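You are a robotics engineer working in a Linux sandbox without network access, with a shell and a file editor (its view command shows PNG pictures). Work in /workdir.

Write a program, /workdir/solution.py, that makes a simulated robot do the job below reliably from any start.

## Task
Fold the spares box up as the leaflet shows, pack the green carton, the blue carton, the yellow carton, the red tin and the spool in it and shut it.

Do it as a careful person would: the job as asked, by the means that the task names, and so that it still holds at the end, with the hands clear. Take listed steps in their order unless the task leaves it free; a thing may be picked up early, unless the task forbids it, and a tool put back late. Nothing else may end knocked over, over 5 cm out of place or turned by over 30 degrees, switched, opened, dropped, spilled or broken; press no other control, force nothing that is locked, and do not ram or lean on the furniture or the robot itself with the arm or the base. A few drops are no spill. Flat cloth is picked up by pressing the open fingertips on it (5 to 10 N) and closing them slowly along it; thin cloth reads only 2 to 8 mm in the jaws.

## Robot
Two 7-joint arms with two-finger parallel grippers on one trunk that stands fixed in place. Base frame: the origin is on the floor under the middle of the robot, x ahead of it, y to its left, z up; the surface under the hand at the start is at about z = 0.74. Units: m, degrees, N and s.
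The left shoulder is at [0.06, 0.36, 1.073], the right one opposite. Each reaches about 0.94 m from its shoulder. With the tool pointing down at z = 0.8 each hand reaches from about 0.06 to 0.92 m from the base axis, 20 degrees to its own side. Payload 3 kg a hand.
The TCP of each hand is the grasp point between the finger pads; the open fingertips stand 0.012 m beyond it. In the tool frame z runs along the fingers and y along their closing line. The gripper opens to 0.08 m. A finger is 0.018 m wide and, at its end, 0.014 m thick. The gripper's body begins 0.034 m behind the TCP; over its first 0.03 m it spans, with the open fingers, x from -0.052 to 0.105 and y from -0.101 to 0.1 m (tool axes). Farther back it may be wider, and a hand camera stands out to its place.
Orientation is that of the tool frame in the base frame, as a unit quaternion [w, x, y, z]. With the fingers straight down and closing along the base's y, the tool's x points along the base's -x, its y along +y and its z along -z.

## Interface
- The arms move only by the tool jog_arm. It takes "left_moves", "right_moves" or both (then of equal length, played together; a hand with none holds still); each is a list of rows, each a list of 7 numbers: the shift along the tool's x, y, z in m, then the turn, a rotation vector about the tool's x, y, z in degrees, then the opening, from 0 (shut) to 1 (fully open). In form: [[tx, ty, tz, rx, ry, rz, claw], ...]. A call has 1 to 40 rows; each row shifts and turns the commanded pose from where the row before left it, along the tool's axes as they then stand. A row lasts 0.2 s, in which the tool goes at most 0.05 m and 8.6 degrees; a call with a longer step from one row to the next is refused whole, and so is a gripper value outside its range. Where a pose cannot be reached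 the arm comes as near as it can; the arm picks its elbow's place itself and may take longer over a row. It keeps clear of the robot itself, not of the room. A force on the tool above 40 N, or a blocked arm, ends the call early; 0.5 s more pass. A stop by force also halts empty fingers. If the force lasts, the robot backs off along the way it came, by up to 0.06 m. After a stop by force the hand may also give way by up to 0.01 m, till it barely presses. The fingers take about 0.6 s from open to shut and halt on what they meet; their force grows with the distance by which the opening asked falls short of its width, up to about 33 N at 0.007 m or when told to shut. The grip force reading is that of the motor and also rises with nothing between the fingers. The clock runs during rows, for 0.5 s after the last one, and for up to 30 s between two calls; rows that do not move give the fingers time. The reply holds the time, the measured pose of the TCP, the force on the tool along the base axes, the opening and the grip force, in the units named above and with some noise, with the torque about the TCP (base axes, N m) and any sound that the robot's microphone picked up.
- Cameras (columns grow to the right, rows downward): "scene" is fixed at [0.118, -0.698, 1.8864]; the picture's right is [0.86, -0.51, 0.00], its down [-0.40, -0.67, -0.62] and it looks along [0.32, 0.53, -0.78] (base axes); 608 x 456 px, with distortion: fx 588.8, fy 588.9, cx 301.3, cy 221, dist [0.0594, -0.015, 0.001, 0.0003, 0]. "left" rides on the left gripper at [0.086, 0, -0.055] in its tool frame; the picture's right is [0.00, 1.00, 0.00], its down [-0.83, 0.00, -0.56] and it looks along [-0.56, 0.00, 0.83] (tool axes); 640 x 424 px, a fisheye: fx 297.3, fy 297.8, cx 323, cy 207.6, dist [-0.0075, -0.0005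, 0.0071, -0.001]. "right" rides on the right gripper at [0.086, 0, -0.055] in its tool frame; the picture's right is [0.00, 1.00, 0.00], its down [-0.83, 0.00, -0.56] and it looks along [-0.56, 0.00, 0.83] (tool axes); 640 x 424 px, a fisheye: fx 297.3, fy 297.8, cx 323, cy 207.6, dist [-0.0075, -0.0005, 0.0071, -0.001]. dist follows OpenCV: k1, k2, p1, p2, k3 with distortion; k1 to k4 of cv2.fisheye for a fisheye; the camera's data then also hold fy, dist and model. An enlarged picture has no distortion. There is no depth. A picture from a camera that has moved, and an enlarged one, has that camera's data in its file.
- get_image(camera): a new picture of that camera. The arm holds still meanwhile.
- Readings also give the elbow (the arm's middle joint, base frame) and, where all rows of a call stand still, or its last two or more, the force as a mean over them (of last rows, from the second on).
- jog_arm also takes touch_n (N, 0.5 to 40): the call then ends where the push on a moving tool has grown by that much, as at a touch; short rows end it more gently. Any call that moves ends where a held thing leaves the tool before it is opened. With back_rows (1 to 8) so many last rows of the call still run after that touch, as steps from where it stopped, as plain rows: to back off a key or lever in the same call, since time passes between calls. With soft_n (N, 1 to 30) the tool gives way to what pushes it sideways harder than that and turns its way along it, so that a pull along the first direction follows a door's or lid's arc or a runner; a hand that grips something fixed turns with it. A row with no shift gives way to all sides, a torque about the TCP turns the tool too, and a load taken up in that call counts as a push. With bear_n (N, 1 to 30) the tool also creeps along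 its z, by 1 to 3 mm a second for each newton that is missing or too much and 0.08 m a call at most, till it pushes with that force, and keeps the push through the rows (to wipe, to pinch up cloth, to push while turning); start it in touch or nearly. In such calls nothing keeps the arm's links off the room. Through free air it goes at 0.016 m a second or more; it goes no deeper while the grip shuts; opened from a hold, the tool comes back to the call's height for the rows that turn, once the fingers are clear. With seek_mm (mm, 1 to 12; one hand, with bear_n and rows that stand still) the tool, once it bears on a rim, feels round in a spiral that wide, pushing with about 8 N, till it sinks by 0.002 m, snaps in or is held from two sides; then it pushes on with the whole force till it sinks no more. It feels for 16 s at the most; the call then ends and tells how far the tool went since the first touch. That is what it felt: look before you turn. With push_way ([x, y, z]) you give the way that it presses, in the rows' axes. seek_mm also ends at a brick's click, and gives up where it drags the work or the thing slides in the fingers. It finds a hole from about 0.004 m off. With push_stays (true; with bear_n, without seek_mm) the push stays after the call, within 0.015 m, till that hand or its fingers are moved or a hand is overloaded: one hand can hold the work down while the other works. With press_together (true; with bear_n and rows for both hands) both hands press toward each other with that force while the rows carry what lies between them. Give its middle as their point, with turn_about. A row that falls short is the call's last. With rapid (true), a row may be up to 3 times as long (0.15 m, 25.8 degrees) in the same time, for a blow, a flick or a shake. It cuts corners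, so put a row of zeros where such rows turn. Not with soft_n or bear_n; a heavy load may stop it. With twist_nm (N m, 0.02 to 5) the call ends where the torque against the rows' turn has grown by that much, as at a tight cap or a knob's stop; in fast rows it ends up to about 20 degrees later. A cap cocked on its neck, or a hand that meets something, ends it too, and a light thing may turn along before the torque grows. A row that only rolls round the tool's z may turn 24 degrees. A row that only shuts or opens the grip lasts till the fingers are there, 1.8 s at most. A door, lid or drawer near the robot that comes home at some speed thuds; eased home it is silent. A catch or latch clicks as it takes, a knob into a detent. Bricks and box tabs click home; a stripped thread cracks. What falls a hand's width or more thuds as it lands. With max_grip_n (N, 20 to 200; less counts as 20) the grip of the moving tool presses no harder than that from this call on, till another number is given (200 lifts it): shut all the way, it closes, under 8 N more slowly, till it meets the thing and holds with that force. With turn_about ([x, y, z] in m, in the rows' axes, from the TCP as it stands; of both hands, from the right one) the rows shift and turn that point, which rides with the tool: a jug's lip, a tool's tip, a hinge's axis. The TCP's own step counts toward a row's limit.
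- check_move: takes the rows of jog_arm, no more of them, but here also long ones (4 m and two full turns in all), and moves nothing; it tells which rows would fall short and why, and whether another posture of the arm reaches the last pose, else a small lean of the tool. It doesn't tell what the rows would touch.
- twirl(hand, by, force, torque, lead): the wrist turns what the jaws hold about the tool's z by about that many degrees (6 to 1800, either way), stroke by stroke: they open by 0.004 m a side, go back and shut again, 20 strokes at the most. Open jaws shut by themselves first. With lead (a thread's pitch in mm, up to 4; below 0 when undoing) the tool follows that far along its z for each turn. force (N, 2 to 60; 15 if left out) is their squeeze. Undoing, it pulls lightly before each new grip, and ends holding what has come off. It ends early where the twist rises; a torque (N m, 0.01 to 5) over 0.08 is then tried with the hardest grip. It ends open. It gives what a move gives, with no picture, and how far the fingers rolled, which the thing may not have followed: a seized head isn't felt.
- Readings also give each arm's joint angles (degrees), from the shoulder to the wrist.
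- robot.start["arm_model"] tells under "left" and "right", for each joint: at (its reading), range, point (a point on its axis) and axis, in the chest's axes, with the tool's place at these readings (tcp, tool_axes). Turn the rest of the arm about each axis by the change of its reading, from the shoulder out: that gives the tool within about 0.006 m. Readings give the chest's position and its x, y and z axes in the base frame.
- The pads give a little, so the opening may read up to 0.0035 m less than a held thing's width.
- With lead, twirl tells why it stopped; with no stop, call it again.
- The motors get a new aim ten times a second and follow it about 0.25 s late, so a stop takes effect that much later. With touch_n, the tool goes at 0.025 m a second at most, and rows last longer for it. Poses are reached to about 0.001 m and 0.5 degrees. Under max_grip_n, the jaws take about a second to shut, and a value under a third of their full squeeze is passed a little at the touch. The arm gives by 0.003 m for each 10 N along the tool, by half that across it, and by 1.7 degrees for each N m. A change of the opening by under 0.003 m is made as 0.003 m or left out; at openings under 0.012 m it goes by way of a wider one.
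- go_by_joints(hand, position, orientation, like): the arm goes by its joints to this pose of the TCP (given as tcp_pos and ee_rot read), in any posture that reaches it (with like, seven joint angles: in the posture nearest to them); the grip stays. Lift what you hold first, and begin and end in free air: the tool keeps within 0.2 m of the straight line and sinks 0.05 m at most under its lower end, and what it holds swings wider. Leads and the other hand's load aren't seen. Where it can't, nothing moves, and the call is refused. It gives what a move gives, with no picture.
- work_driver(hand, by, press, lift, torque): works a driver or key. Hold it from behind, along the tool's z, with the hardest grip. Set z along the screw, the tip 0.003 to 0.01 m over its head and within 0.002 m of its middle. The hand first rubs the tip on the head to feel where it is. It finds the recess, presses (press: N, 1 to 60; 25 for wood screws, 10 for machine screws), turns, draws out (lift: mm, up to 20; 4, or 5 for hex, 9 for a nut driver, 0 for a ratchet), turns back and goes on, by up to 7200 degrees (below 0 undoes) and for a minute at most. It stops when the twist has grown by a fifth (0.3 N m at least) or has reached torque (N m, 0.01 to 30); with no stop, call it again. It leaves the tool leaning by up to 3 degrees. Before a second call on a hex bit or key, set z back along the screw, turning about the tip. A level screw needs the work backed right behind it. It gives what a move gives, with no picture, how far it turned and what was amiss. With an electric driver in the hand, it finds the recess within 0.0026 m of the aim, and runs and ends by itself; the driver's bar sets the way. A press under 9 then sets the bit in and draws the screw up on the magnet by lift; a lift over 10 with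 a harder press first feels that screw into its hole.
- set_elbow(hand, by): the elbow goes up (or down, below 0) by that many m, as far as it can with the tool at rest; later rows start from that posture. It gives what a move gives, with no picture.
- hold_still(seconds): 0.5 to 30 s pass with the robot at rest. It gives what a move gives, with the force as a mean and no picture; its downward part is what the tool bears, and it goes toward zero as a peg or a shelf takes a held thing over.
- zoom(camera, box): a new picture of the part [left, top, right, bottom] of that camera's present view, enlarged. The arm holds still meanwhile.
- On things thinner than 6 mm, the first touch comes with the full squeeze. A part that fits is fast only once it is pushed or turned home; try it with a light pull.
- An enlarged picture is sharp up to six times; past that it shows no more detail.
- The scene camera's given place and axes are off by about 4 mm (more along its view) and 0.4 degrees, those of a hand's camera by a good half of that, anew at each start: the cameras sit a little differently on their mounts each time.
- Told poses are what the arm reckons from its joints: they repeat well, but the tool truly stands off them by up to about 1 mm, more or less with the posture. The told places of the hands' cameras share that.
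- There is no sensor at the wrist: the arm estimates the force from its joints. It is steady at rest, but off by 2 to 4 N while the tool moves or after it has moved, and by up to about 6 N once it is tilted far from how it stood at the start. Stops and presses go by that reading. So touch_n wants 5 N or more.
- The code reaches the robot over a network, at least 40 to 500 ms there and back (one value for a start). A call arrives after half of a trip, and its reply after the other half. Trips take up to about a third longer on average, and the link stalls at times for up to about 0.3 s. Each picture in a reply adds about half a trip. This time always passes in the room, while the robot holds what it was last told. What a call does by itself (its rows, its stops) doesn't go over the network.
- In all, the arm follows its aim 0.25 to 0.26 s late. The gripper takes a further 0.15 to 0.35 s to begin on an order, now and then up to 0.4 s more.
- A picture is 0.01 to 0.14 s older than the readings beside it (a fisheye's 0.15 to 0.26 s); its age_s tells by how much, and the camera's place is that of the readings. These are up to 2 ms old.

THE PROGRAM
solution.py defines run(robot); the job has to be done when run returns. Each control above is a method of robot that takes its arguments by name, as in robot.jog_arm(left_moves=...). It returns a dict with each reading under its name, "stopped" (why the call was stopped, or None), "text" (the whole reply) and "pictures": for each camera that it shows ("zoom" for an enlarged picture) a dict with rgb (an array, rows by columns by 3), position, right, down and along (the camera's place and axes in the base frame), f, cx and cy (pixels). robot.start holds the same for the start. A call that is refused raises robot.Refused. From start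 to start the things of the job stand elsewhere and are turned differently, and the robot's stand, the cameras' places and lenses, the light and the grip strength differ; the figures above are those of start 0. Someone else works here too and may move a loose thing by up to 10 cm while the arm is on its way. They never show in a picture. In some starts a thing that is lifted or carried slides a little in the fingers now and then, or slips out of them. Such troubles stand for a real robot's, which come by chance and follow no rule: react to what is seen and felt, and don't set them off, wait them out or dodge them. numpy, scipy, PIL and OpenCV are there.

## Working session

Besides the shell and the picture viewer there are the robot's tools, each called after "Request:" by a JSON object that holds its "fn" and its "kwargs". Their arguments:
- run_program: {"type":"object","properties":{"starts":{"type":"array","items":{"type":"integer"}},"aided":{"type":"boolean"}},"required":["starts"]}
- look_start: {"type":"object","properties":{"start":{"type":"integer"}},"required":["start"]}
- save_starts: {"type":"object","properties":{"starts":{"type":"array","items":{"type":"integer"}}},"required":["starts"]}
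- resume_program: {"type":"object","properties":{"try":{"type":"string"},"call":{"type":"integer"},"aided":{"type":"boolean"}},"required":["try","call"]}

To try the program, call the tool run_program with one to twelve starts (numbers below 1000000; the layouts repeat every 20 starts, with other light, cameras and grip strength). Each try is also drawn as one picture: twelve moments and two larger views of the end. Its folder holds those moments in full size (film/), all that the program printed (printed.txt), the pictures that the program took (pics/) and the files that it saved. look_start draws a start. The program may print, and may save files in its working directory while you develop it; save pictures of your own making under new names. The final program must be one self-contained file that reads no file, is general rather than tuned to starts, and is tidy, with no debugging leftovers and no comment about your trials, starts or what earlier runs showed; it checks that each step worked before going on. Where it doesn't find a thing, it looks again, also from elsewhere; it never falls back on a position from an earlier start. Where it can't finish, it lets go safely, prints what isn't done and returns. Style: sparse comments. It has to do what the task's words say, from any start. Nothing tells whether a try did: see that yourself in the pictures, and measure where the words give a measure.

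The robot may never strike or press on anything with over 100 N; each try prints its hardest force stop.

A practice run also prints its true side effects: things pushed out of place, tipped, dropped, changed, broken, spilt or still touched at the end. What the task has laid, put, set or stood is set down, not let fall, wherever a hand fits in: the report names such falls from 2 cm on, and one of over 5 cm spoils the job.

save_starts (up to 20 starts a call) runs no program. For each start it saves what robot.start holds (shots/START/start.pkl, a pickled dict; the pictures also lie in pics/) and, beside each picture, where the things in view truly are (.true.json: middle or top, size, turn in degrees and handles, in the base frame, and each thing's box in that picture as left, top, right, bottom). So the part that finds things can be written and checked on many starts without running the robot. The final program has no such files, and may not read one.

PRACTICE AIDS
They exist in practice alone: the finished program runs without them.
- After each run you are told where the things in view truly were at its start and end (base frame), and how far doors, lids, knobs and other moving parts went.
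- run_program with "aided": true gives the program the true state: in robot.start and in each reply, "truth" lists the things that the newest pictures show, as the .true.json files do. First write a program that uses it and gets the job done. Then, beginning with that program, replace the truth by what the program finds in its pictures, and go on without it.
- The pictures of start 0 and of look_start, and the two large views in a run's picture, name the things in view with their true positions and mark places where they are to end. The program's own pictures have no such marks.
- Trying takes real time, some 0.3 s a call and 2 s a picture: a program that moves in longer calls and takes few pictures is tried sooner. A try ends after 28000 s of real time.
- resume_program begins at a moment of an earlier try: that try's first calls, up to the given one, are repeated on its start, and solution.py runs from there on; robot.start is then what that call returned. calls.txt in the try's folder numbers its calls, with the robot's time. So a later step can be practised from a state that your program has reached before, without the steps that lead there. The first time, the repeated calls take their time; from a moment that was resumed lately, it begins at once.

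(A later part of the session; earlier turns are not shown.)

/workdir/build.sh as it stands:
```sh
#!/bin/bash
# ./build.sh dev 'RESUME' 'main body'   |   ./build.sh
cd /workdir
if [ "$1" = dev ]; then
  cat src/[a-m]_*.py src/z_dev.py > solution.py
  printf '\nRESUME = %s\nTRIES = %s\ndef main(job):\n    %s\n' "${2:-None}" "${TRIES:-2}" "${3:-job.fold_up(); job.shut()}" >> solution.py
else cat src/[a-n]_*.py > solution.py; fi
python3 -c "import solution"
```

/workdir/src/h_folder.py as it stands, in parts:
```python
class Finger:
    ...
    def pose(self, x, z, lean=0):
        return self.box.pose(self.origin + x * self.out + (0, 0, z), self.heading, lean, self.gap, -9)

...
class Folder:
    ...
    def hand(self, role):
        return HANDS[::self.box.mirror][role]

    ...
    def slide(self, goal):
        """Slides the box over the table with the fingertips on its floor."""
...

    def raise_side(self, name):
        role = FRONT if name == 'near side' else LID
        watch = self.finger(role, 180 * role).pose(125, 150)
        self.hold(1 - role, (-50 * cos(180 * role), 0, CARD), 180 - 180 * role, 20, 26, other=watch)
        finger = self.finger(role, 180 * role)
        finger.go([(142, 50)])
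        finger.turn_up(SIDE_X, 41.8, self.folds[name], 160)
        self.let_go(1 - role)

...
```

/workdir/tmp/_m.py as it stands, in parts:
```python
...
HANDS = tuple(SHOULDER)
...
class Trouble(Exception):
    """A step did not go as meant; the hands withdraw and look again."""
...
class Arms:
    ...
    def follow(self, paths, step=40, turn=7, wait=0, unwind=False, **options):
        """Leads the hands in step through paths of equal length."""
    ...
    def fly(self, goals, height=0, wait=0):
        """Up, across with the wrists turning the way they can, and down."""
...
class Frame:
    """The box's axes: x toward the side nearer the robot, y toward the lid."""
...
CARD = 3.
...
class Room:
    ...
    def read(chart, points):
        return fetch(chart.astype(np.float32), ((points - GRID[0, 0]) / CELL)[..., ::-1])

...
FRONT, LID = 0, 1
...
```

```bash
cd /workdir; cat src/i_job.py src/z_dev.py
```

```text
EARS = ('near front ear', 'far front ear', 'near back ear', 'far back ear')
TABLE = np.stack(np.meshgrid(np.arange(240, 950, 2.5), np.arange(-720, 720, 2.5), indexing='ij'), -1)


class Job(Folder):
    def __init__(self, robot):
        self.robot, self.arms = robot, Arms(robot)
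        self.mounts = {hand: np.zeros(6) for hand in HANDS}
        self.folds = dict.fromkeys(NAMES[1:], 0.)
        self.box = self.room = None
        self.table, self.things = {}, {}

    def snap(self, hand):
        return View(hand, self.robot.get_image(camera=hand)['pictures'][hand], self.mounts[hand])

    def views_from(self, poses):
        self.arms.fly(poses, wait=2)
        return [self.snap(hand) for hand in poses]

    def overview(self, x, y, z, turn=0):
        return self.views_from({hand: vec(x, s * y, z, 180 - s * turn, 0, OPEN) for hand, s in zip(HANDS, (1, -1))})

    def park(self, hand):
        self.arms.fly({hand: vec(430, SHOULDER[hand][1], 270, self.arms.pose[hand][3], 0, OPEN)})

    def watch(self, heading, y=10, z=200):
        """Both hands look at the box, facing each other."""
        return self.views_from({self.hand(role): self.box.pose((*(0, y) + 125 * unit(h), z), h)
                                for role, h in ((FRONT, heading), (LID, heading + 180))})

    def survey(self):
        views = self.overview(540, 260, 340, 10) + self.overview(370, 190, 380)
        self.table = {view.hand: table_tones(*from_above(view)) for view in views[2:]}
        for name in THINGS:
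            self.things[name] = max((spot(v, name, TABLE, self.table[v.hand]) for v in views), key=lambda s: s[0])[1:]
        self.room = Room(views, [place for place, _ in self.things.values()])
        boxes = likely_places(views[2:], Frame((560, 0, 0), 1), {}, np.arange(0, 360, 4), 330)
        boxes = [refine_place(views, search_place(views[2:], box, {}), {}) for box in boxes]
        box = max(boxes, key=lambda box: agreement(views, box, {}))
        self.box = Frame(box.place, 1 if cos(box.place[2]) < 0 else -1)
        views += self.watch(-90)
        self.box = calibrate(views, self.box, self.mounts)

    def make_room(self, *stages):
        for _ in range(3):
            goal = better_place(self.room, stages, self.box, self.folds)
            if goal is None:
                return
            self.slide(goal)
            self.look(-90)

    def step(self, what, stance, done, act, tries=4):
        """Looks, acts and looks again until the step is seen to be done."""
        for attempt in range(tries + 1):
            try:
                self.look(*stance)
                if done():
                    return
                if attempt < tries:
                    act()
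            except Trouble as trouble:
                print(f'{what}: {trouble}')
                self.withdraw()
        raise Trouble(f'could not {what}')

    def withdraw(self):
        for hand in HANDS:
            self.arms.release(hand, 25)
            self.arms.go(hand, self.arms.shifted(hand, 60))

    def fold_up(self):
        folds = self.folds
        self.make_room('sides', 'ears', 'front')
        for name in ('near side', 'far side'):
            self.step(f'raise the {name}', (0,), lambda: folds[name] > 74, lambda: self.raise_side(name))
        self.make_room('ears', 'front')
        for name in EARS:
            self.step(f'turn in the {name}', (-90,), lambda: folds[name] > 72, lambda: self.turn_ear(name))
        self.make_room('front')
        self.step('raise the front wall', (-90,), lambda: folds['front'] > 22, self.raise_front)
        self.step('roll the front wall', (-90,), lambda: folds['front'] > 80 and folds['top'] + folds['inner'] > 165, self.roll_front)
        self.step('seat the front wall', (-90,), lambda: folds['top'] > 86, self.seat_front)
        self.make_room('wings', 'lid')
        for name in ('far wing', 'near wing'):
            self.step(f'raise the {name}', (0, 160), lambda: folds[name] > 40, lambda: self.raise_wing(name))
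            self.step(f'crease the {name}', (0, 160), lambda: folds[name] > 81, lambda: self.crease_wing(name))
        self.make_room('lid')
        self.step('fold the flap', (-90, 120), lambda: folds['flap'] > 42, self.raise_flap)
        self.step('raise the lid', (-90, 90, 240), lambda: folds['back'] > 20, self.raise_lid)

    def shut(self):
        self.step('shut the lid', (-90, 70, 240), lambda: self.folds['lid'] > 85, self.shut_lid, 2)


import pickle, sys, os, copy
TRUE = {'front': 'front wall', 'top': 'wall top', 'inner': 'inner wall', 'back': 'back wall', 'lid': 'lid', 'flap': 'lid flap'}
def true_name(n, m):
    if n in TRUE: return 'spares box ' + TRUE[n]
    side, part = n.split(' ', 1)
    return 'spares box ' + ('right ' if (side == 'near') == (m > 0) else 'left ') + ('lid wing' if part == 'wing' else part)
def abbr(n): return ''.join(w[0] for w in n.split()) if ' ' in n else n[:3]

class Spy:
    def __init__(self, robot):
        self.robot, self.start, self.calls, self.T, self.job = robot, robot.start, RESUME[1] if RESUME else 0, {}, None
        self.Refused = robot.Refused
        self.log = open('trace.txt', 'w'); self.last = {}; self.eat(robot.start)
    def eat(self, r):
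        self.T.update({t['name']: t for t in r.get('truth', [])}); self.r = r
    def truth(self):
        b = self.T['spares box']; m = self.job.box.mirror
        return Frame((b['centre'][0] * 1000, b['centre'][1] * 1000, b['yaw']), m), {n: self.T.get(true_name(n, m), {}).get('now', 0.) for n in NAMES[1:]}
    def __getattr__(self, name):
        def call(**kw):
            r = getattr(self.robot, name)(**kw); self.calls += 1; self.eat(r)
            f, who = sys._getframe(1), []
            while f and len(who) < 2:
                if f.f_code.co_name not in ('jog', 'follow', 'go', 'snap', '<listcomp>', 'views_from', 'grip', '<lambda>'): who.append(f'{f.f_code.co_name}:{f.f_lineno}')
                f = f.f_back
            s = f"{self.calls} t{r.get('t', 0):.0f} {name[:3]} {'<'.join(who)}"; box = self.job and self.job.box
            if box and name == 'jog_arm':
                for h in HANDS:
                    if h + '_moves' in kw:
                        p = np.array(r[h + '_tcp_pos']) * 1000 + BASE; F = np.array(r.get(h + '_mean force', r[h + '_contact_force']))
                        s += f" {h[0]}{np.round(box.local(p), 1).tolist()} e{np.round((p - self.job.arms.aim[h][0]) @ box.axes, 1).tolist()} F{np.round(F @ box.axes).astype(int).tolist()} g{r[h + '_finger_gap'] * 1000:.0f}"
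                if self.T:
                    tb, tf = self.truth()
                    s += ' |' + ''.join(f' {abbr(n)}={a:.0f}' for n, a in tf.items() if abs(a - self.last.get(n, 0)) > 1.5)
                    self.last.update({n: a for n, a in tf.items() if abs(a - self.last.get(n, 0)) > 1.5})
                    d = box.local(tb.origin); s += f" box[{d[0]:.0f},{d[1]:.0f},{wrap(tb.place[2] - box.place[2]):.0f}]" + (f" tilt{self.T['spares box']['tilt']}" if self.T['spares box']['tilt'] else '')
            if r.get('stopped'): s += ' STOP ' + str(r['stopped'])[:150]
            for l in r['text'].split('\n'):
                if 'reach' in l or 'sound' in l.lower() or 'click' in l or 'thud' in l: s += ' // ' + l[:200]
            print(s.replace(', ', ','), file=self.log, flush=True)
            return r
        return call

class Dev(Job):
    looks = []
    def record(self, tag, views):
        a = self.arms; tb, tf = self.robot.truth() if self.robot.T and self.box else (None, None)
        self.looks.append(dict(tag=tag, call=self.robot.calls, pics=[(v.hand, v.picture) for v in views], mounts=copy.deepcopy(self.mounts),
                               hands={h: (a.position(h), a.rotation(h), a.gap(h)) for h in HANDS}, table=self.table,
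                               place=tb and tb.place, folds=tf, mirror=self.box and self.box.mirror, was=(self.box and self.box.place, dict(self.folds)),
                               T={k: v for k, v in self.robot.T.items() if 'now' not in v}))
    def look(self, *stance):
        views = self.watch(*stance); self.record(('look', stance), views)
        self.box, folds = self.robot.truth(); self.folds.update(folds); self.mark()
    def confirm(self, hand):
        self.arms.go(hand, self.arms.pose[hand], wait=1)
        self.record(('confirm',), [self.snap(hand)])
        self.box = self.robot.truth()[0]
    def mark(self):
        self.states[self.robot.calls] = copy.deepcopy({k: v for k, v in self.__dict__.items() if k not in ('robot', 'arms', 'states', 'room', 'box')} | {'place': self.box.place, 'mirror': self.box.mirror, 'arms_': (self.arms.aim, self.arms.pose)})
    def step(self, what, stance, done, act, tries=4):
        def act2():
            c = self.robot.calls; act()
            if self.robot.T: print(c, what, '->', ' '.join(f'{abbr(n)}={a:.0f}' for n, a in self.robot.truth()[1].items() if abs(a - self.folds[n]) > 2))
        Job.step(self, what, stance, done, act2, min(tries, TRIES))
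    def slide(self, goal):
        c = self.robot.calls; p = self.box.place; Job.slide(self, goal)
        if self.robot.T: print(c, 'slide', p.round().tolist(), goal.place.round().tolist(), self.robot.truth()[0].place.round().tolist())

def run(robot):
    spy = Spy(robot); job = spy.job = Dev(spy); job.states = {}
    try:
        if RESUME:
            S = pickle.load(open(f'/workdir/runs/{RESUME[0]}/looks.pkl', 'rb')); st = S['states'][RESUME[1]]
            job.room = Room.__new__(Room); job.room.__dict__.update(S['room'])
            job.box = Frame(st.pop('place'), st.pop('mirror')); job.arms.aim, job.arms.pose = st.pop('arms_'); job.__dict__.update(st)
        else:
            job.survey()
        main(job)
    finally:
        pickle.dump(dict(looks=job.looks, states=job.states, room=job.room and job.room.__dict__), open('looks.pkl', 'wb'))
```

```bash
cd /workdir; cat src/c_view.py src/d_fit.py src/e_room.py src/f_things.py
```

```text
class View:
    """One picture of a hand's camera; `mount` is that camera's own turn and shift."""

    def __init__(self, hand, picture, mount):
        self.hand, self.picture, self.mount = hand, picture, mount
        self.eye = np.array(picture['position']) * 1000 + BASE
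        self.axes = np.array([picture[k] for k in ('right', 'down', 'along')])
        red, green, blue = np.moveaxis(np.log(picture['rgb'].astype(np.float32) + 6), -1, 0)
        self.tones = np.dstack([(red + green + blue) / 3, red - blue, green - (red + blue) / 2])
        height, width = red.shape
        v, u = np.mgrid[:height, :width]
        u, v = (u - picture['cx']) / picture['f'], (v - picture['cy']) / picture['f']
        fingers = (v > 0.22) & (abs(u) > 0.31) & (abs(u) < 0.42 + 1.5 * (v - 0.22))
        self.clear = ((np.hypot(u, v) < 1.04) & (v < 0.62 - 0.2 * u * u) & ~fingers).astype(np.float32)

    def project(self, points, mount=None):
        mount = self.mount if mount is None else mount
        q = (points - self.eye) @ self.axes.T
        q = q + np.cross(np.radians(mount[:3]), q) + mount[3:]
        p, radius = self.picture, np.hypot(q[..., 0], q[..., 1]) + 1e-9
        angle = np.arctan2(radius, q[..., 2])
        scale = angle * np.polyval([*p['dist'][3::-1], 1], angle ** 2) / radius
        return q[..., :2] * scale[..., None] * (p['f'], p['fy']) + (p['cx'], p['cy'])

    def sees(self, pixels):
        return fetch(self.clear, pixels, cv2.BORDER_CONSTANT) > 0.99


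def fetch(image, pixels, border=cv2.BORDER_REPLICATE):
    """The image's values at fractional pixels."""
    flat = np.asarray(pixels, np.float32).reshape(-1, 2)
    padded = np.zeros((len(flat) // 1024 * 1024 + 1024, 2), np.float32)
    padded[:len(flat)] = flat
    values = cv2.remap(image, padded.reshape(-1, 1024, 2), None, cv2.INTER_LINEAR, borderMode=border)
    return values.reshape(-1, *image.shape[2:])[:len(flat)].reshape(np.shape(pixels)[:-1] + image.shape[2:])


def dot(a, b):
    return np.sum(a * b, -1)


class Trace:
    """The box's marks as one view should show them, and how well the picture answers beside each."""

    def __init__(self, view, frame, folds, reach, panels=NAMES):
        frames, eye = panel_frames(folds), frame.local(view.eye)
        chosen = np.isin(MARKS[0], [NAMES.index(name) for name in panels])
        panel, kind, flat, out = (m[chosen] for m in MARKS)
        R, t = (np.array(part)[panel] for part in zip(*frames.values()))
        middle, out, up = dot(R, flat[:, None]) + t, dot(R, out[:, None]), R[:, :, 2]
        ray = (eye - middle) / np.linalg.norm(eye - middle, axis=1, keepdims=True)
        face = np.sign(dot(ray, up))
        scale = view.picture['f'] / np.linalg.norm(eye - middle, axis=1)
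        along = np.cross(up, out)
        slant = np.linalg.norm(np.cross(ray, along), axis=1) + 1e-6
        cut_width = CARD * dot(ray, out) / slant * scale
        dark = (kind != CUT) | (cut_width > 0.8)
        width = np.where(kind == CUT, cut_width, 5 * abs(dot(ray, up)) / slant * scale)
        lift = np.where((kind == CUT) & (cut_width > 0), 0, face * CARD / 2)
        flat = flat + lifted(np.zeros((len(flat), 2)), lift)
        points = middle + lift[:, None] * up
        pixels = view.project(frame.world(points))
        angle = np.array([abs(folds.get(name, 0)) for name in NAMES])[panel]
        keep = view.sees(pixels) & ~hidden(points, eye, frames) & (slant > 0.3)
        keep &= (kind == CUT) | (face > 0) & (width > 1.2) & (angle < 8)
        self.view, self.panel, self.flat, self.kind = view, panel[keep], flat[keep], kind[keep]
        self.pixels, self.dark = pixels[keep], dark[keep]
        run = view.project(frame.world(points[keep] + along[keep])) - self.pixels
        normal = run[:, ::-1] * (1, -1) / np.linalg.norm(run, axis=1, keepdims=True)
        outward = view.project(frame.world(points[keep] + out[keep])) - self.pixels
        self.normal = normal * np.sign(dot(normal, outward))[:, None]
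        self.answers = self.measure(run, np.clip(width[keep], 0, 7), reach)

    def measure(self, run, width, reach):
        offsets = np.arange(-reach, reach + 1.)

        def profile(aside):
            centre = self.pixels[:, None] + (offsets + np.reshape(aside, (-1, 1)))[..., None] * self.normal[:, None]
            return sum(fetch(self.view.tones, centre + s * run[:, None]) for s in (-2.4, -0.8, 0.8, 2.4)) / 4

        gap = np.where(self.dark, width / 2 + 1.6, 1.4)
        inner, outer = profile(-gap), profile(gap)
        middle = (profile(-width / 6) + profile(width / 6))[..., 0] / 2
        light, warmth, _ = np.moveaxis(inner - outer, -1, 0)
        ridge = (inner + outer)[..., 0] / 2 - middle - 0.35 * abs(light)
        ridge /= np.where(self.kind == CREASE, 0.04, 0.1)[:, None]
        step = np.hypot(np.maximum(warmth, 0) / 0.07, light / 0.16) - 0.25
        answer = np.where(self.dark[:, None], ridge, step)
        return answer / (1 + abs(answer))

    def shift(self, frame, folds, mount=None):
        """How far each mark moves across its line if box or camera stand otherwise."""
        R, t = (np.array(part)[self.panel] for part in zip(*panel_frames(folds).values()))
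        points = frame.world(dot(R, self.flat[:, None]) + t)
        return dot(self.view.project(points, mount) - self.pixels, self.normal)


def best_fit(slopes, answers, spread, windows=(3, 2, 2, 1.5), so_far=0):
    """The change of the unknowns that lays the marks on the nearest strong answers."""
    offsets = np.arange(answers.shape[1]) - answers.shape[1] // 2
    rows, change, prior = np.arange(len(answers)), np.zeros(slopes.shape[1]), 1 / np.square(spread)
    for window in windows:
        apart = offsets - (slopes @ change)[:, None]
        peak = np.clip(np.argmax(answers - 0.25 * (apart / window) ** 2, 1), 1, len(offsets) - 2)
        a, b, c = (answers[rows, peak + i] for i in (-1, 0, 1))
        found = offsets[peak] + np.clip((a - c) / (2 * np.minimum(a - 2 * b + c, -1e-3)), -1, 1)
        for _ in range(3):
            weight = np.maximum(b, 0) ** 2 / (1 + ((found - slopes @ change) / (0.4 * window)) ** 2)
            change = np.linalg.solve(slopes.T * weight @ slopes + np.diag(prior), slopes.T * weight @ found - prior * so_far)
    return change


def place_slopes(trace, frame, folds):
    return np.stack([trace.shift(Frame(frame.place + d, frame.mirror), folds) for d in np.eye(3)], 1)


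def search_place(views, frame, folds, span=9, turn=3, panels=NAMES):
    """The best place on a grid round the given one."""
    reach = 18
    grid = np.mgrid[-span:span + 1:1.5, -span:span + 1:1.5, -turn:turn + 0.1:0.5].reshape(3, -1)
    total = 0
    for view in views:
        trace = Trace(view, frame, folds, reach, panels)
        answers = np.pad(ndimage.maximum_filter1d(trace.answers, 2) + trace.answers, ((0, 0), (1, 1)))
        index = np.clip(np.round(place_slopes(trace, frame, folds) @ grid).astype(int) + reach + 1, 0, 2 * reach + 2)
        total = total + np.take_along_axis(answers, index, 1).sum(0)
    return Frame(frame.place + grid[:, np.argmax(total)], frame.mirror)


def refine_place(views, frame, folds, panels=NAMES):
    for _ in range(2):
        traces = [Trace(view, frame, folds, 6, panels) for view in views]
        slopes = np.concatenate([place_slopes(t, frame, folds) for t in traces])
        frame = Frame(frame.place + best_fit(slopes, np.concatenate([t.answers for t in traces]), (5, 5, 2)), frame.mirror)
    return frame


def agreement(views, frame, folds, panels=NAMES):
    """The mean answer of the pictures at the marks."""
    answers = np.concatenate([Trace(view, frame, folds, 1, panels).answers for view in views])
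    return np.sum(answers[:, 1]) / (len(answers) + 5)


def calibrate(views, frame, mounts):
    """Fits both cameras' mounts, with the blank's place, to views of the flat blank."""
    spread = vec(20, 20, 10, *([0.25] * 3 + [2.5] * 3) * 2)
    for windows in ((5, 4, 3), (3, 2, 2), (2, 1.5, 1.5)):
        slopes, answers = [], []
        for view in views:
            trace, first = Trace(view, frame, {}, 9), 3 + 6 * HANDS.index(view.hand)
            block = np.zeros((len(trace.pixels), 15))
            block[:, :3] = place_slopes(trace, frame, {})
            block[:, first:first + 6] = np.stack([trace.shift(frame, {}, view.mount + d) for d in np.eye(6)], 1)
            slopes.append(block)
            answers.append(trace.answers)
        so_far = np.concatenate([np.zeros(3), *mounts.values()])
        change = best_fit(np.concatenate(slopes), np.concatenate(answers), spread, windows, so_far)
        frame = Frame(frame.place + change[:3], frame.mirror)
        for hand, part in zip(HANDS, change[3:].reshape(2, 6)):
            mounts[hand] += part
    return frame


CELL = 4.
GRID = np.stack(np.meshgrid(np.arange(140, 1000, CELL), np.arange(-760, 760, CELL), indexing='ij'), -1)


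def from_above(view, z=0):
    """The view's tones laid out on the table's grid, and which cells it sees."""
    pixels = view.project(lifted(GRID, z))
    steep = np.linalg.norm(GRID - view.eye[:2], axis=-1) < 2.2 * view.eye[2]
    return fetch(view.tones, pixels), view.sees(pixels) & steep


def table_tones(tones, seen):
    """The bare table's light, warmth and greenness, as the commonest ones in the middle of the view."""
    cells = tones[seen & (abs(GRID[..., 0] - 600) < 180) & (abs(GRID[..., 1]) < 550)]
    cells = cells[cells[:, 1] > np.percentile(cells[:, 1], 80) - 0.3]
    return np.median(cells[cells[:, 1] < np.median(cells[:, 1]) + 0.02], 0)


def box_shadow(frame, folds, eye):
    """The cells of the table that the box covers as seen from the eye, round the box's own place."""
    half = 95
    mask = np.zeros((2 * half + 1, 2 * half + 1), np.uint8)
    for (R, t), (*_, outline) in zip(panel_frames(folds).values(), PANELS.values()):
        p = frame.world(lifted(outline, CARD / 2) @ R.T + t)
        p = eye + (p - eye) * (eye[2] / np.maximum(eye[2] - p[:, 2:], 40))
        cv2.fillPoly(mask, [np.round(((p - frame.origin)[:, 1::-1] / CELL + half) * 8).astype(np.int32)], 1, shift=3)
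    ring = cv2.dilate(mask, np.ones((9, 9))) - mask
    rim = mask - cv2.erode(mask, np.ones((9, 9)))
    return (mask / mask.sum() + rim / rim.sum()) / 2 - ring / ring.sum()


def likely_places(views, frame, folds, yaws, within, count=4):
    """Places where the box's outline holds warmer colour than what lies round it, best first."""
    warm = []
    for view in views:
        tones, seen = from_above(view)
        warm.append((np.clip(tones[..., 1] - table_tones(tones, seen)[1], 0, 0.14) - 0.05) * seen)
    near = np.linalg.norm(GRID - frame.place[:2], axis=-1) < within
    found = []
    for yaw in yaws:
        turned = Frame((*frame.place[:2], yaw), frame.mirror)
        score = sum(cv2.filter2D(w, -1, box_shadow(turned, folds, v.eye), borderType=cv2.BORDER_CONSTANT)
                    for v, w in zip(views, warm))
        cell = np.unravel_index(np.argmax(np.where(near, score, -1)), near.shape)
        found.append((score[cell], (*GRID[cell], yaw)))
    places = []
    for _, place in sorted(found, reverse=True):
        if all(abs(wrap(place[2] - p[2])) > 5 for p in places):
            places.append(place)
    return [Frame(place, frame.mirror) for place in places[:count]]


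class Room:
    """Where the table's near edge runs, and how much room there is round trays and taller things."""

    def __init__(self, views, things):
        busy, seen, rise = 0, 0, 0
        for view in views:
            tones, sees = from_above(view)
            light, warmth, green = np.moveaxis(tones - table_tones(tones, sees), -1, 0)
            wood = (light > -0.9) & (abs(warmth - 0.06) < 0.23) & (abs(green) < 0.09)
            busy, seen = busy + (sees & ~wood), seen + sees
            rise = rise + (np.roll(light, -1, 0) - np.roll(light, 1, 0)) * np.roll(sees, 1, 0) * np.roll(sees, -1, 0)
        ys = np.arange(-400, 400, 8.)
        lines = [(x, slope) for x in np.arange(160, 600, 2.) for slope in np.linspace(-0.1, 0.1, 21)]
        self.edge = max(lines, key=lambda line: np.mean(np.minimum(self.read(rise, np.stack([line[0] + line[1] * ys, ys], -1)), 1)))
        taken = (2 * busy > seen) & (self.support(GRID) > 6)
        taken = ndimage.binary_fill_holes(ndimage.binary_opening(taken, np.ones((2, 2))))
        labels = ndimage.label(taken)[0]
        trays = [labels[tuple(np.round((place[:2] - GRID[0, 0]) / CELL).astype(int))] for place in things]
        self.low, self.tall = self.distances(taken), self.distances(taken & ~np.isin(labels, trays))

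    @staticmethod
    def distances(mask):
        if not mask.any():
            return np.full(mask.shape, 500.)
        return (ndimage.distance_transform_edt(~mask) - ndimage.distance_transform_edt(mask) - 0.5 + mask) * CELL

    @staticmethod
    def read(chart, points):
        return fetch(chart.astype(np.float32), ((points - GRID[0, 0]) / CELL)[..., ::-1])

    def support(self, points):
        return points[..., 0] - self.edge[0] - self.edge[1] * points[..., 1]

    def clearance(self, points):
        """Room to spare at these points; tall things lean away, and low ones are passed over."""
        height = points[..., 2]
        over_low = self.read(self.low, points[..., :2]) + 100 * (height > 38)
        return np.minimum(over_low, self.read(self.tall, points[..., :2]) + 0.3 * height)


WHITE = (0.35, -0.26, 0.)
THINGS = {
    'red tin': ((44, 44, 22), (-0.55, 0.7, -0.6)),
    'spool': ((42, 42, 24), WHITE),
    'blue carton': ((48, 36, 26), (-0.25, -0.95, -0.05)),
    'yellow carton': ((40, 32, 24), (0.05, 0.65, 0.26)),
    'green carton': ((75, 28, 26), (-0.3, -0.4, 0.26))}


def is_round(name):
    return 'carton' not in name


def likeness(tones, colour):
    """How much each cell shows this colour; tones and colour are counted from the table's."""
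    off = tones - np.float32(colour)
    width = 0.2 if colour == WHITE else 0.33
    return np.exp(np.minimum(off[..., 0], 0.2) - (off[..., 1] / width) ** 2 - (off[..., 2] / 0.14) ** 2)


def stencils(name, size, yaw, cell):
    """Soft masks of a thing's top: a disc and its surroundings, or a label and its border."""
    half = int((np.hypot(*size[:2]) / 2 + 2) / cell)
    points = np.moveaxis(np.mgrid[-half:half + 1, -half:half + 1], 0, -1) * cell
    x, y = abs(points @ unit(yaw)), abs(points @ unit(yaw + 90))
    if is_round(name):
        inner = np.hypot(x, y) - size[0] / 2
        outer = inner - 7
    else:
        inner = np.maximum(x - 0.43 * size[0], y - 0.32 * size[1])
        outer = np.maximum(x - size[0] / 2, y - size[1] / 2)
    inner, outer = (np.clip(0.5 - d / cell, 0, 1) for d in (inner, outer))
    return (inner / inner.sum() - (outer - inner) / (outer - inner).sum()).astype(np.float32)


def scan(view, name, size, grid, yaws, table):
    """The best (score, x, y, yaw) for a thing's top on a grid of points."""
    cell = grid[1, 0, 0] - grid[0, 0, 0]
    pixels = view.project(lifted(grid, size[2] + 3.5))
    tones = fetch(view.tones, pixels) - table
    seen = view.sees(pixels) & (np.linalg.norm(grid - view.eye[:2], axis=-1) < 1.7 * view.eye[2])
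    seen = ndimage.minimum_filter(seen, int(0.8 * size[1] / cell))
    colour, white = likeness(tones, THINGS[name][1]), likeness(tones, WHITE)
    best = (0, 0, 0, 0)
    for yaw in [0] if is_round(name) else yaws:
        stencil = stencils(name, size, yaw, cell)
        score = cv2.filter2D(colour, -1, stencil)
        if not is_round(name):
            score = 1.4 * np.sqrt(np.maximum(-score, 0) * np.maximum(cv2.filter2D(white, -1, stencil), 0))
        at = np.unravel_index(np.argmax(score * seen), seen.shape)
        best = max(best, (score[at] * seen[at], *grid[at], yaw))
    return best


def square(centre, half, cell):
    return np.moveaxis(np.mgrid[-half:half + cell:cell, -half:half + cell:cell], 0, -1) + centre[:2]


def spot(view, name, grid, table):
    """Score, place and size as it lies of the thing that looks most like this one."""
    size = THINGS[name][0]
    score, *place = scan(view, name, size, grid, np.arange(0, 180, 12), table)
    if score > 0:
        score, *place = scan(view, name, size, square(place, size[0] / 2 + 24, 0.6), place[2] + np.arange(-9, 9.1, 1.5), table)
    return score, vec(*place), size
```

```bash
cd /workdir; ls runs/052_start57; cat runs/052_start57/printed.txt | head -30; cut -c1-260 runs/052_start57/trace.txt | head -70
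```

```text
calls.txt
film
film.png
looks.pkl
pics
printed.txt
solution.py
trace.txt
9 slide [598.0, 42.0, 208.0] [573.0, 46.0, 158.0] [590.0, 51.0, -157.0]
20 slide [590.0, 51.0, -157.0] [573.0, 48.0, -202.0] [584.0, 54.0, -160.0]
31 slide [584.0, 54.0, -160.0] [573.0, 51.0, -202.0] [582.0, 56.0, -162.0]
raise the near side: stopped in row 13 (left hand): the arm was blocked (arm near the other arm); the commanded pose is now the measured one
Traceback (most recent call last):
  File "solution.py", line 1028, in step
    self.look(*stance)
    ~~~~~~~~~^^^^^^^^^
  File "solution.py", line 1119, in look
    views = self.watch(*stance); self.record(('look', stance), views)
  File "solution.py", line 1000, in watch
    return self.views_from({self.hand(role): self.box.pose((*(0, y) + 125 * unit(h), z), h)
           ~~~~~~~~~~~~~~~^^^^^^^^^^^^^^^^^^^^^^^^^^^^^^^^^^^^^^^^^^^^^^^^^^^^^^^^^^^^^^^^^
  File "solution.py", line 989, in views_from
    self.arms.fly(poses, wait=2)
    ~~~~~~~~~~~~~^^^^^^^^^^^^^^^
  File "solution.py", line 144, in fly
    self.follow(paths, wait=wait, unwind=True)
    ~~~~~~~~~~~^^^^^^^^^^^^^^^^^^^^^^^^^^^^^^^
  File "solution.py", line 132, in follow
    return self.jog(rows, **options)
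           ~~~~~~~~^^^^^^^^^^^^^^^^^
  File "solution.py", line 113, in jog
    raise Trouble(stopped or 'a pose was out of reach')
<run_path>.Trouble: stopped in row 13 (left hand): the arm was blocked (arm near the other arm); the commanded pose is now the measured one

During handling of the above exception, another exception occurred:

1 t3 jog fly:144<overview:993
2 t0 get overview:993<survey:1004
3 t0 get overview:993<survey:1004
4 t6 jog fly:144<overview:993
5 t0 get overview:993<survey:1004
6 t0 get overview:993<survey:1004
7 t18 jog fly:144<watch:1000 l[-0.7,-114.8,211.9] e[-0.7,0.2,-0.1] F[0,1,-1] g80 r[0.5,135.0,212.0] e[0.5,0.0,0.0] F[0,0,0] g80 | box[-4,-3,0]
8 t0 get watch:1000<survey:1013
9 t0 get watch:1000<survey:1013
10 t23 jog fly:144<park:996 r[336.0,276.3,269.5] e[-0.0,-0.2,-0.5] F[0,1,2] g80 | box[-1,-1,0]
11 t25 jog fly:144<hold:789 l[-0.2,0.7,90.4] e[-0.2,0.7,0.4] F[1,1,-1] g80 | box[-1,-1,0]
12 t29 jog hold:790<slide:810 l[0.1,0.7,19.2] e[0.1,0.7,0.2] F[0,0,-1] g80 | box[-1,-1,0]
13 t31 jog hold:792<slide:810 l[0.2,0.4,15.9] e[0.2,0.4,1.9] F[2,-1,3] g80 | box[-1,-1,0]
14 t32 jog press:158<hold:793 l[-0.1,0.9,15.8] e[-0.1,0.9,1.8] F[3,-3,9] g80 | box[-2,-1,0]
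15 t40 jog slide:812<slide:1133 l[19.1,-12.4,15.8] e[-0.7,1.7,0.0] F[1,4,9] g80 | box[2,-12,-5]
16 t42 jog release:164<let_go:800 l[-0.5,0.3,30.5] e[2.0,-0.8,-5.3] F[0,1,0] g80 | box[-14,-11,45]
17 t42 jog let_go:801<slide:815 l[-0.1,-0.1,85.6] e[0.5,-0.4,0.1] F[1,2,-2] g80 | box[-14,-11,45]
18 t46 jog fly:144<watch:1000 l[-0.9,-114.9,212.1] e[-0.9,0.1,0.1] F[-1,2,0] g80 r[-0.3,134.8,211.4] e[-0.3,-0.2,-0.6] F[0,0,2] g80 | box[-14,-11,45]
19 t0 get watch:1000<look:1119
20 t0 get watch:1000<look:1119
21 t51 jog fly:144<park:996 r[307.8,315.5,269.1] e[-0.1,-0.3,-0.9] F[1,1,0] g80 | box[0,0,0]
22 t54 jog fly:144<hold:789 l[-0.2,1.0,89.7] e[-0.2,1.0,-0.3] F[1,1,-1] g80 | box[0,0,0]
23 t57 jog hold:790<slide:810 l[-0.4,0.4,18.6] e[-0.4,0.4,-0.4] F[0,2,-1] g80 | box[0,0,0]
24 t60 jog hold:792<slide:810 l[-0.3,0.4,15.8] e[-0.3,0.4,1.8] F[0,1,3] g80 | box[0,0,0]
25 t61 jog press:158<hold:793 l[-0.4,0.7,15.7] e[-0.4,0.7,1.7] F[2,-1,9] g80 | box[0,0,0]
26 t68 jog slide:812<slide:1133 l[15.7,-2.0,15.9] e[-0.7,1.2,0.2] F[0,1,9] g80 | box[4,-5,-3]
27 t69 jog release:164<let_go:800 l[0.3,0.6,29.8] e[2.5,0.0,-6.1] F[-1,0,-1] g80 | box[-8,-10,42]
28 t70 jog let_go:801<slide:815 l[0.2,-0.8,85.2] e[-0.1,-1.3,0.4] F[0,1,-3] g80 | box[-8,-10,42]
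29 t74 jog fly:144<watch:1000 l[0.1,-115.0,212.3] e[0.1,-0.0,0.3] F[0,2,-2] g80 r[0.0,134.0,211.0] e[0.0,-1.0,-1.0] F[0,0,1] g80 | box[-8,-10,42]
30 t0 get watch:1000<look:1119
31 t0 get watch:1000<look:1119
32 t78 jog fly:144<park:996 r[286.2,335.7,269.9] e[-0.1,-0.7,-0.1] F[0,0,1] g80 | box[0,0,0]
33 t81 jog fly:144<hold:789 l[0.0,0.6,91.2] e[0.0,0.6,1.2] F[0,1,-1] g80 | box[0,0,0]
34 t85 jog hold:790<slide:810 l[0.1,-0.1,20.4] e[0.1,-0.1,1.4] F[0,1,-1] g80 | box[0,0,0]
35 t87 jog hold:792<slide:810 l[-0.2,-0.0,15.8] e[-0.2,-0.0,1.8] F[0,1,1] g80 | box[0,0,0]
36 t88 jog press:158<hold:793 l[-0.2,-0.0,15.7] e[-0.2,-0.0,1.7] F[2,-2,9] g80 | box[0,0,0]
37 t95 jog slide:812<slide:1133 l[11.3,1.8,15.5] e[0.2,2.8,-0.2] F[1,3,10] g80 | box[1,-3,-2]
38 t96 jog release:164<let_go:800 l[0.2,0.3,29.6] e[2.1,-1.7,-5.9] F[-2,2,-1] g80 | box[-6,-8,40]
39 t97 jog let_go:801<slide:815 l[0.4,0.1,84.2] e[0.2,-0.2,-0.4] F[-1,0,-1] g80 | box[-6,-8,40]
40 t101 jog fly:144<watch:1000 l[-1.1,-114.9,212.0] e[-1.1,0.1,0.0] F[0,1,-1] g80 r[0.8,133.9,211.6] e[0.8,-1.1,-0.4] F[0,-1,1] g80 | box[-6,-8,40]
41 t0 get watch:1000<look:1119
42 t0 get watch:1000<look:1119
43 t107 jog fly:144<watch:1000 l[36.2,-34.3,211.7] e[-88.8,-44.3,-0.3] F[-2,2,0] g80 r[-22.3,52.9,211.2] e[102.7,42.9,-0.8] F[1,1,1] g80 | box[0,0,0] STOP stopped in row 13 (left hand): the arm was blocked (arm near the other arm); the commanded pose is now th
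44 t108 jog release:164<withdraw:1040 l[36.5,-34.2,236.5] e[0.3,0.1,-0.2] F[2,2,-1] g80 | box[0,0,0]
45 t109 jog withdraw:1041<step:1035 l[36.1,-34.2,269.5] e[-0.4,-0.1,-27.0] F[1,1,-1] g80 | box[0,0,0] // left hand out of reach,approached as far as the arm can: row 2 (row 2: the arm would meet the other arm; short by 0.027 m and 0.0 degrees)
```

```bash
cd /workdir; python3 - <<'E'
import re
s=open('src/h_folder.py').read()
a=s.index('    def slide(self, goal):'); b=s.index('    def raise_side')
s=s[:a]+'''    def slide(self, goal):
        """Slides the box over the table under the fingertips of both hands."""
        arms, start = self.arms, self.box
        spots = {FRONT: (-135 if self.folds['front'] < 5 else -15, -90), LID: (200, 90)}

        def at(share, height):
            box = Frame(start.place + share * (goal.place - start.place), start.mirror)
            return {self.hand(role): box.pose((0, y, CARD + height), heading) for role, (y, heading) in spots.items()}

        def lead(*waypoints, **options):
            return arms.follow({hand: [poses[hand] for poses in waypoints] for hand in HANDS}, **options)

        arms.fly(at(0, 75))
        if lead(at(0, 4), touch_n=12):
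            raise Trouble('a hand met something early')
        lead(at(0, -4), step=0.8, wait=1)
        lead(*(at(share, -4) for share in np.linspace(0.1, 1, 10)), step=6, turn=2)
        lead(at(1, 6), step=4)
        lead(at(1, 75))
        self.box = goal

'''+s[b:]
open('src/h_folder.py','w').write(s)
E
./build.sh dev '("052_start57",20)'
```

```text
(no output)
```

Request:
{"fn": "resume_program", "kwargs": {"try": "052_start57", "call": 20, "aided": true}}

```text
start 57: the program crashed; ended at 818 s after 446 calls; force stops 1, the hardest at 52 N; side effects: none; picture: runs/053_start57/film.png
truly, at the start (base frame, m): spares box middle [0.598, 0.043, 0.741], turned -152.0 degrees; green carton middle [0.48, 0.426, 0.757], turned 83.0 degrees; spares box inside top [0.599, 0.042, 0.743], turned -152.0 degrees; blue carton middle [0.559, 0.416, 0.757], turned 83.0 degrees; yellow carton middle [0.634, 0.406, 0.756], turned 83.0 degrees; red tin middle [0.521, -0.347, 0.755], turned -3.0 degrees; spool middle [0.516, -0.447, 0.756], turned -3.0 degrees; grey spares tray middle [0.555, 0.416, 0.747], turned 83.0 degrees; spares box lid middle [0.681, -0.113, 0.741], turned to -0.0 degrees (shut 90.0, open 0.0); spares box right lid wing middle [0.591, -0.163, 0.741], turned to 0.0 degrees (shut 90.0, open 0.0); spares box lid flap middle [0.718, -0.184, 0.741], turned to 0.0 degrees (shut 90.0, open 0.0); spares box back wall middle [0.64, -0.037, 0.741], turned to -0.0 degrees (shut 90.0, open 0.0); spares box right back ear middle [0.54, -0.089, 0.741], turned to 0.0 degrees (shut 90.0, open 0.0); spares box left lid wing middle [0.773, -0.067, 0.741], turned to 0.0 degrees (shut 90.0, open 0.0); spares box inner wall middle [0.532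, 0.167, 0.741], turned to -0.0 degrees (shut 90.0, open 0.0); spares box left front ear middle [0.654, 0.178, 0.741], turned to -0.0 degrees (shut 90.0, open 0.0)
truly, at the end (base frame, m): spares box middle [0.625, 0.128, 0.741], turned 155.0 degrees; green carton middle [0.48, 0.426, 0.757], turned 83.0 degrees; spares box inside top [0.624, 0.127, 0.743], turned 155.0 degrees; blue carton middle [0.559, 0.416, 0.757], turned 83.0 degrees; yellow carton middle [0.634, 0.406, 0.756], turned 83.0 degrees; red tin middle [0.521, -0.347, 0.755], turned -3.0 degrees; spool middle [0.516, -0.447, 0.756], turned -3.0 degrees; spares box lid flap middle [0.599, 0.073, 0.91], turned to 49.1 degrees (shut 90.0, open 0.0); spares box lid middle [0.588, 0.05, 0.838], turned to 47.8 degrees (shut 90.0, open 0.0); spares box right lid wing middle [0.516, 0.103, 0.839], turned to 87.0 degrees (shut 90.0, open 0.0); spares box left lid wing middle [0.675, 0.028, 0.839], turned to 86.1 degrees (shut 90.0, open 0.0); spares box wall top middle [0.653, 0.188, 0.784], turned to 94.8 degrees (shut 90.0, open 0.0); spares box inner wall middle [0.651, 0.184, 0.763], turned to 84.3 degrees (shut 90.0, open 0.0); spares box front wall middle [0.654, 0.191, 0.763], turned to 89.4 degrees (shut 90.0, open 0.0); spares box right side middle [0.542, 0.167, 0.763], turned to 90.8 degrees (shut 90.0, open 0.0); spares box left side middle [0.707, 0.089, 0.763], turned to 90.9 degrees (shut 90.0, open 0.0)
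truly, parts that move: spares box lid turns from 90 (shut) to 0 (open) degrees: -0 at the start, -0 to 85.9 on the way, 47.8 at the end; spares box right lid wing turns from 90 (shut) to 0 (open) degrees: 0 at the start, 0 to 167.2 on the way, 87 at the end; spares box lid flap turns from 90 (shut) to 0 (open) degrees: 0 at the start, 0 to 115.4 on the way, 49.1 at the end; spares box back wall turns from 90 (shut) to 0 (open) degrees: -0 at the start, -0.7 to 90.7 on the way, 60.6 at the end; spares box right back ear turns from 90 (shut) to 0 (open) degrees: 0 at the start, -26.9 to 159.5 on the way, 88.6 at the end; spares box left lid wing turns from 90 (shut) to 0 (open) degrees: 0 at the start, 0 to 165.9 on the way, 86.1 at the end; spares box inner wall turns from 90 (shut) to 0 (open) degrees: -0 at the start, -0 to 108.4 on the way, 84.3 at the end; spares box left front ear turns from 90 (shut) to 0 (open) degrees: -0 at the start, -19.3 to 159.7 on the way, 89.6 at the end
20 slide [590.0, 51.0, -157.0] [573.0, 48.0, -202.0] [584.0, 47.0, 174.0]
29 slide [584.0, 47.0, 174.0] [573.0, 44.0, 158.0] [578.0, 45.0, 162.0]
41 raise the near side -> ns=73 nfe=-7 nbe=-7
66 raise the near side -> ns=78 nfe=-12 nbe=-12
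85 raise the far side -> fs=73 ffe=-5 fbe=-5
109 raise the far side -> fs=77
128 turn in the near front ear -> ns=72 nfe=84
148 turn in the far front ear -> fs=72 ffe=84
168 turn in the near back ear -> nbe=84
188 turn in the far back ear -> fbe=82
208 raise the front wall -> fro=36 top=11 inn=3
235 roll the front wall -> fro=90 top=77 inn=102 ns=88 nfe=90 fs=88 ffe=90
263 seat the front wall -> top=89 inn=90
271 slide [583.0, 46.0, 163.0] [608.0, 43.0, 152.0] [592.0, 48.0, 158.0]
283 raise the far wing -> fw=62
309 crease the far wing -> fw=86
326 raise the near wing -> nw=58
355 crease the near wing -> nw=87
369 slide [594.0, 47.0, 158.0] [580.0, 51.0, 155.0] [584.0, 49.0, 156.0]
381 fold the flap -> fla=56
407 raise the lid -> bac=36 lid=18 fbe=84
427 shut the lid -> top=95 inn=84 bac=53 lid=50 fla=49 nbe=89 fbe=89
shut the lid: stopped in row 5 (right hand): the force on the tool passed its limit at 52 N (the readings are from after the stop); the commanded pose is now the measured one
Traceback (most recent call last):
  File "solution.py", line 1152, in run
    main(job)
    ~~~~^^^^^
  File "solution.py", line 1159, in main
    job.fold_up(); job.shut()
                   ~~~~~~~~^^
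  File "solution.py", line 1071, in shut
    self.step('shut the lid', (-90, 70, 240), lambda: self.folds['lid'] > 85, self.shut_lid, 2)
    ~~~~~~~~~^^^^^^^^^^^^^^^^^^^^^^^^^^^^^^^^^^^^^^^^^^^^^^^^^^^^^^^^^^^^^^^^^^^^^^^^^^^^^^^^^^
  File "solution.py", line 1138, in step
    Job.step(self, what, stance, done, act2, min(tries, TRIES))
    ~~~~~~~~^^^^^^^^^^^^^^^^^^^^^^^^^^^^^^^^^^^^^^^^^^^^^^^^^^^
  File "solution.py", line 1043, in step
    raise Trouble(f'could not {what}')
<run_path>.Trouble: could not shut the lid
```

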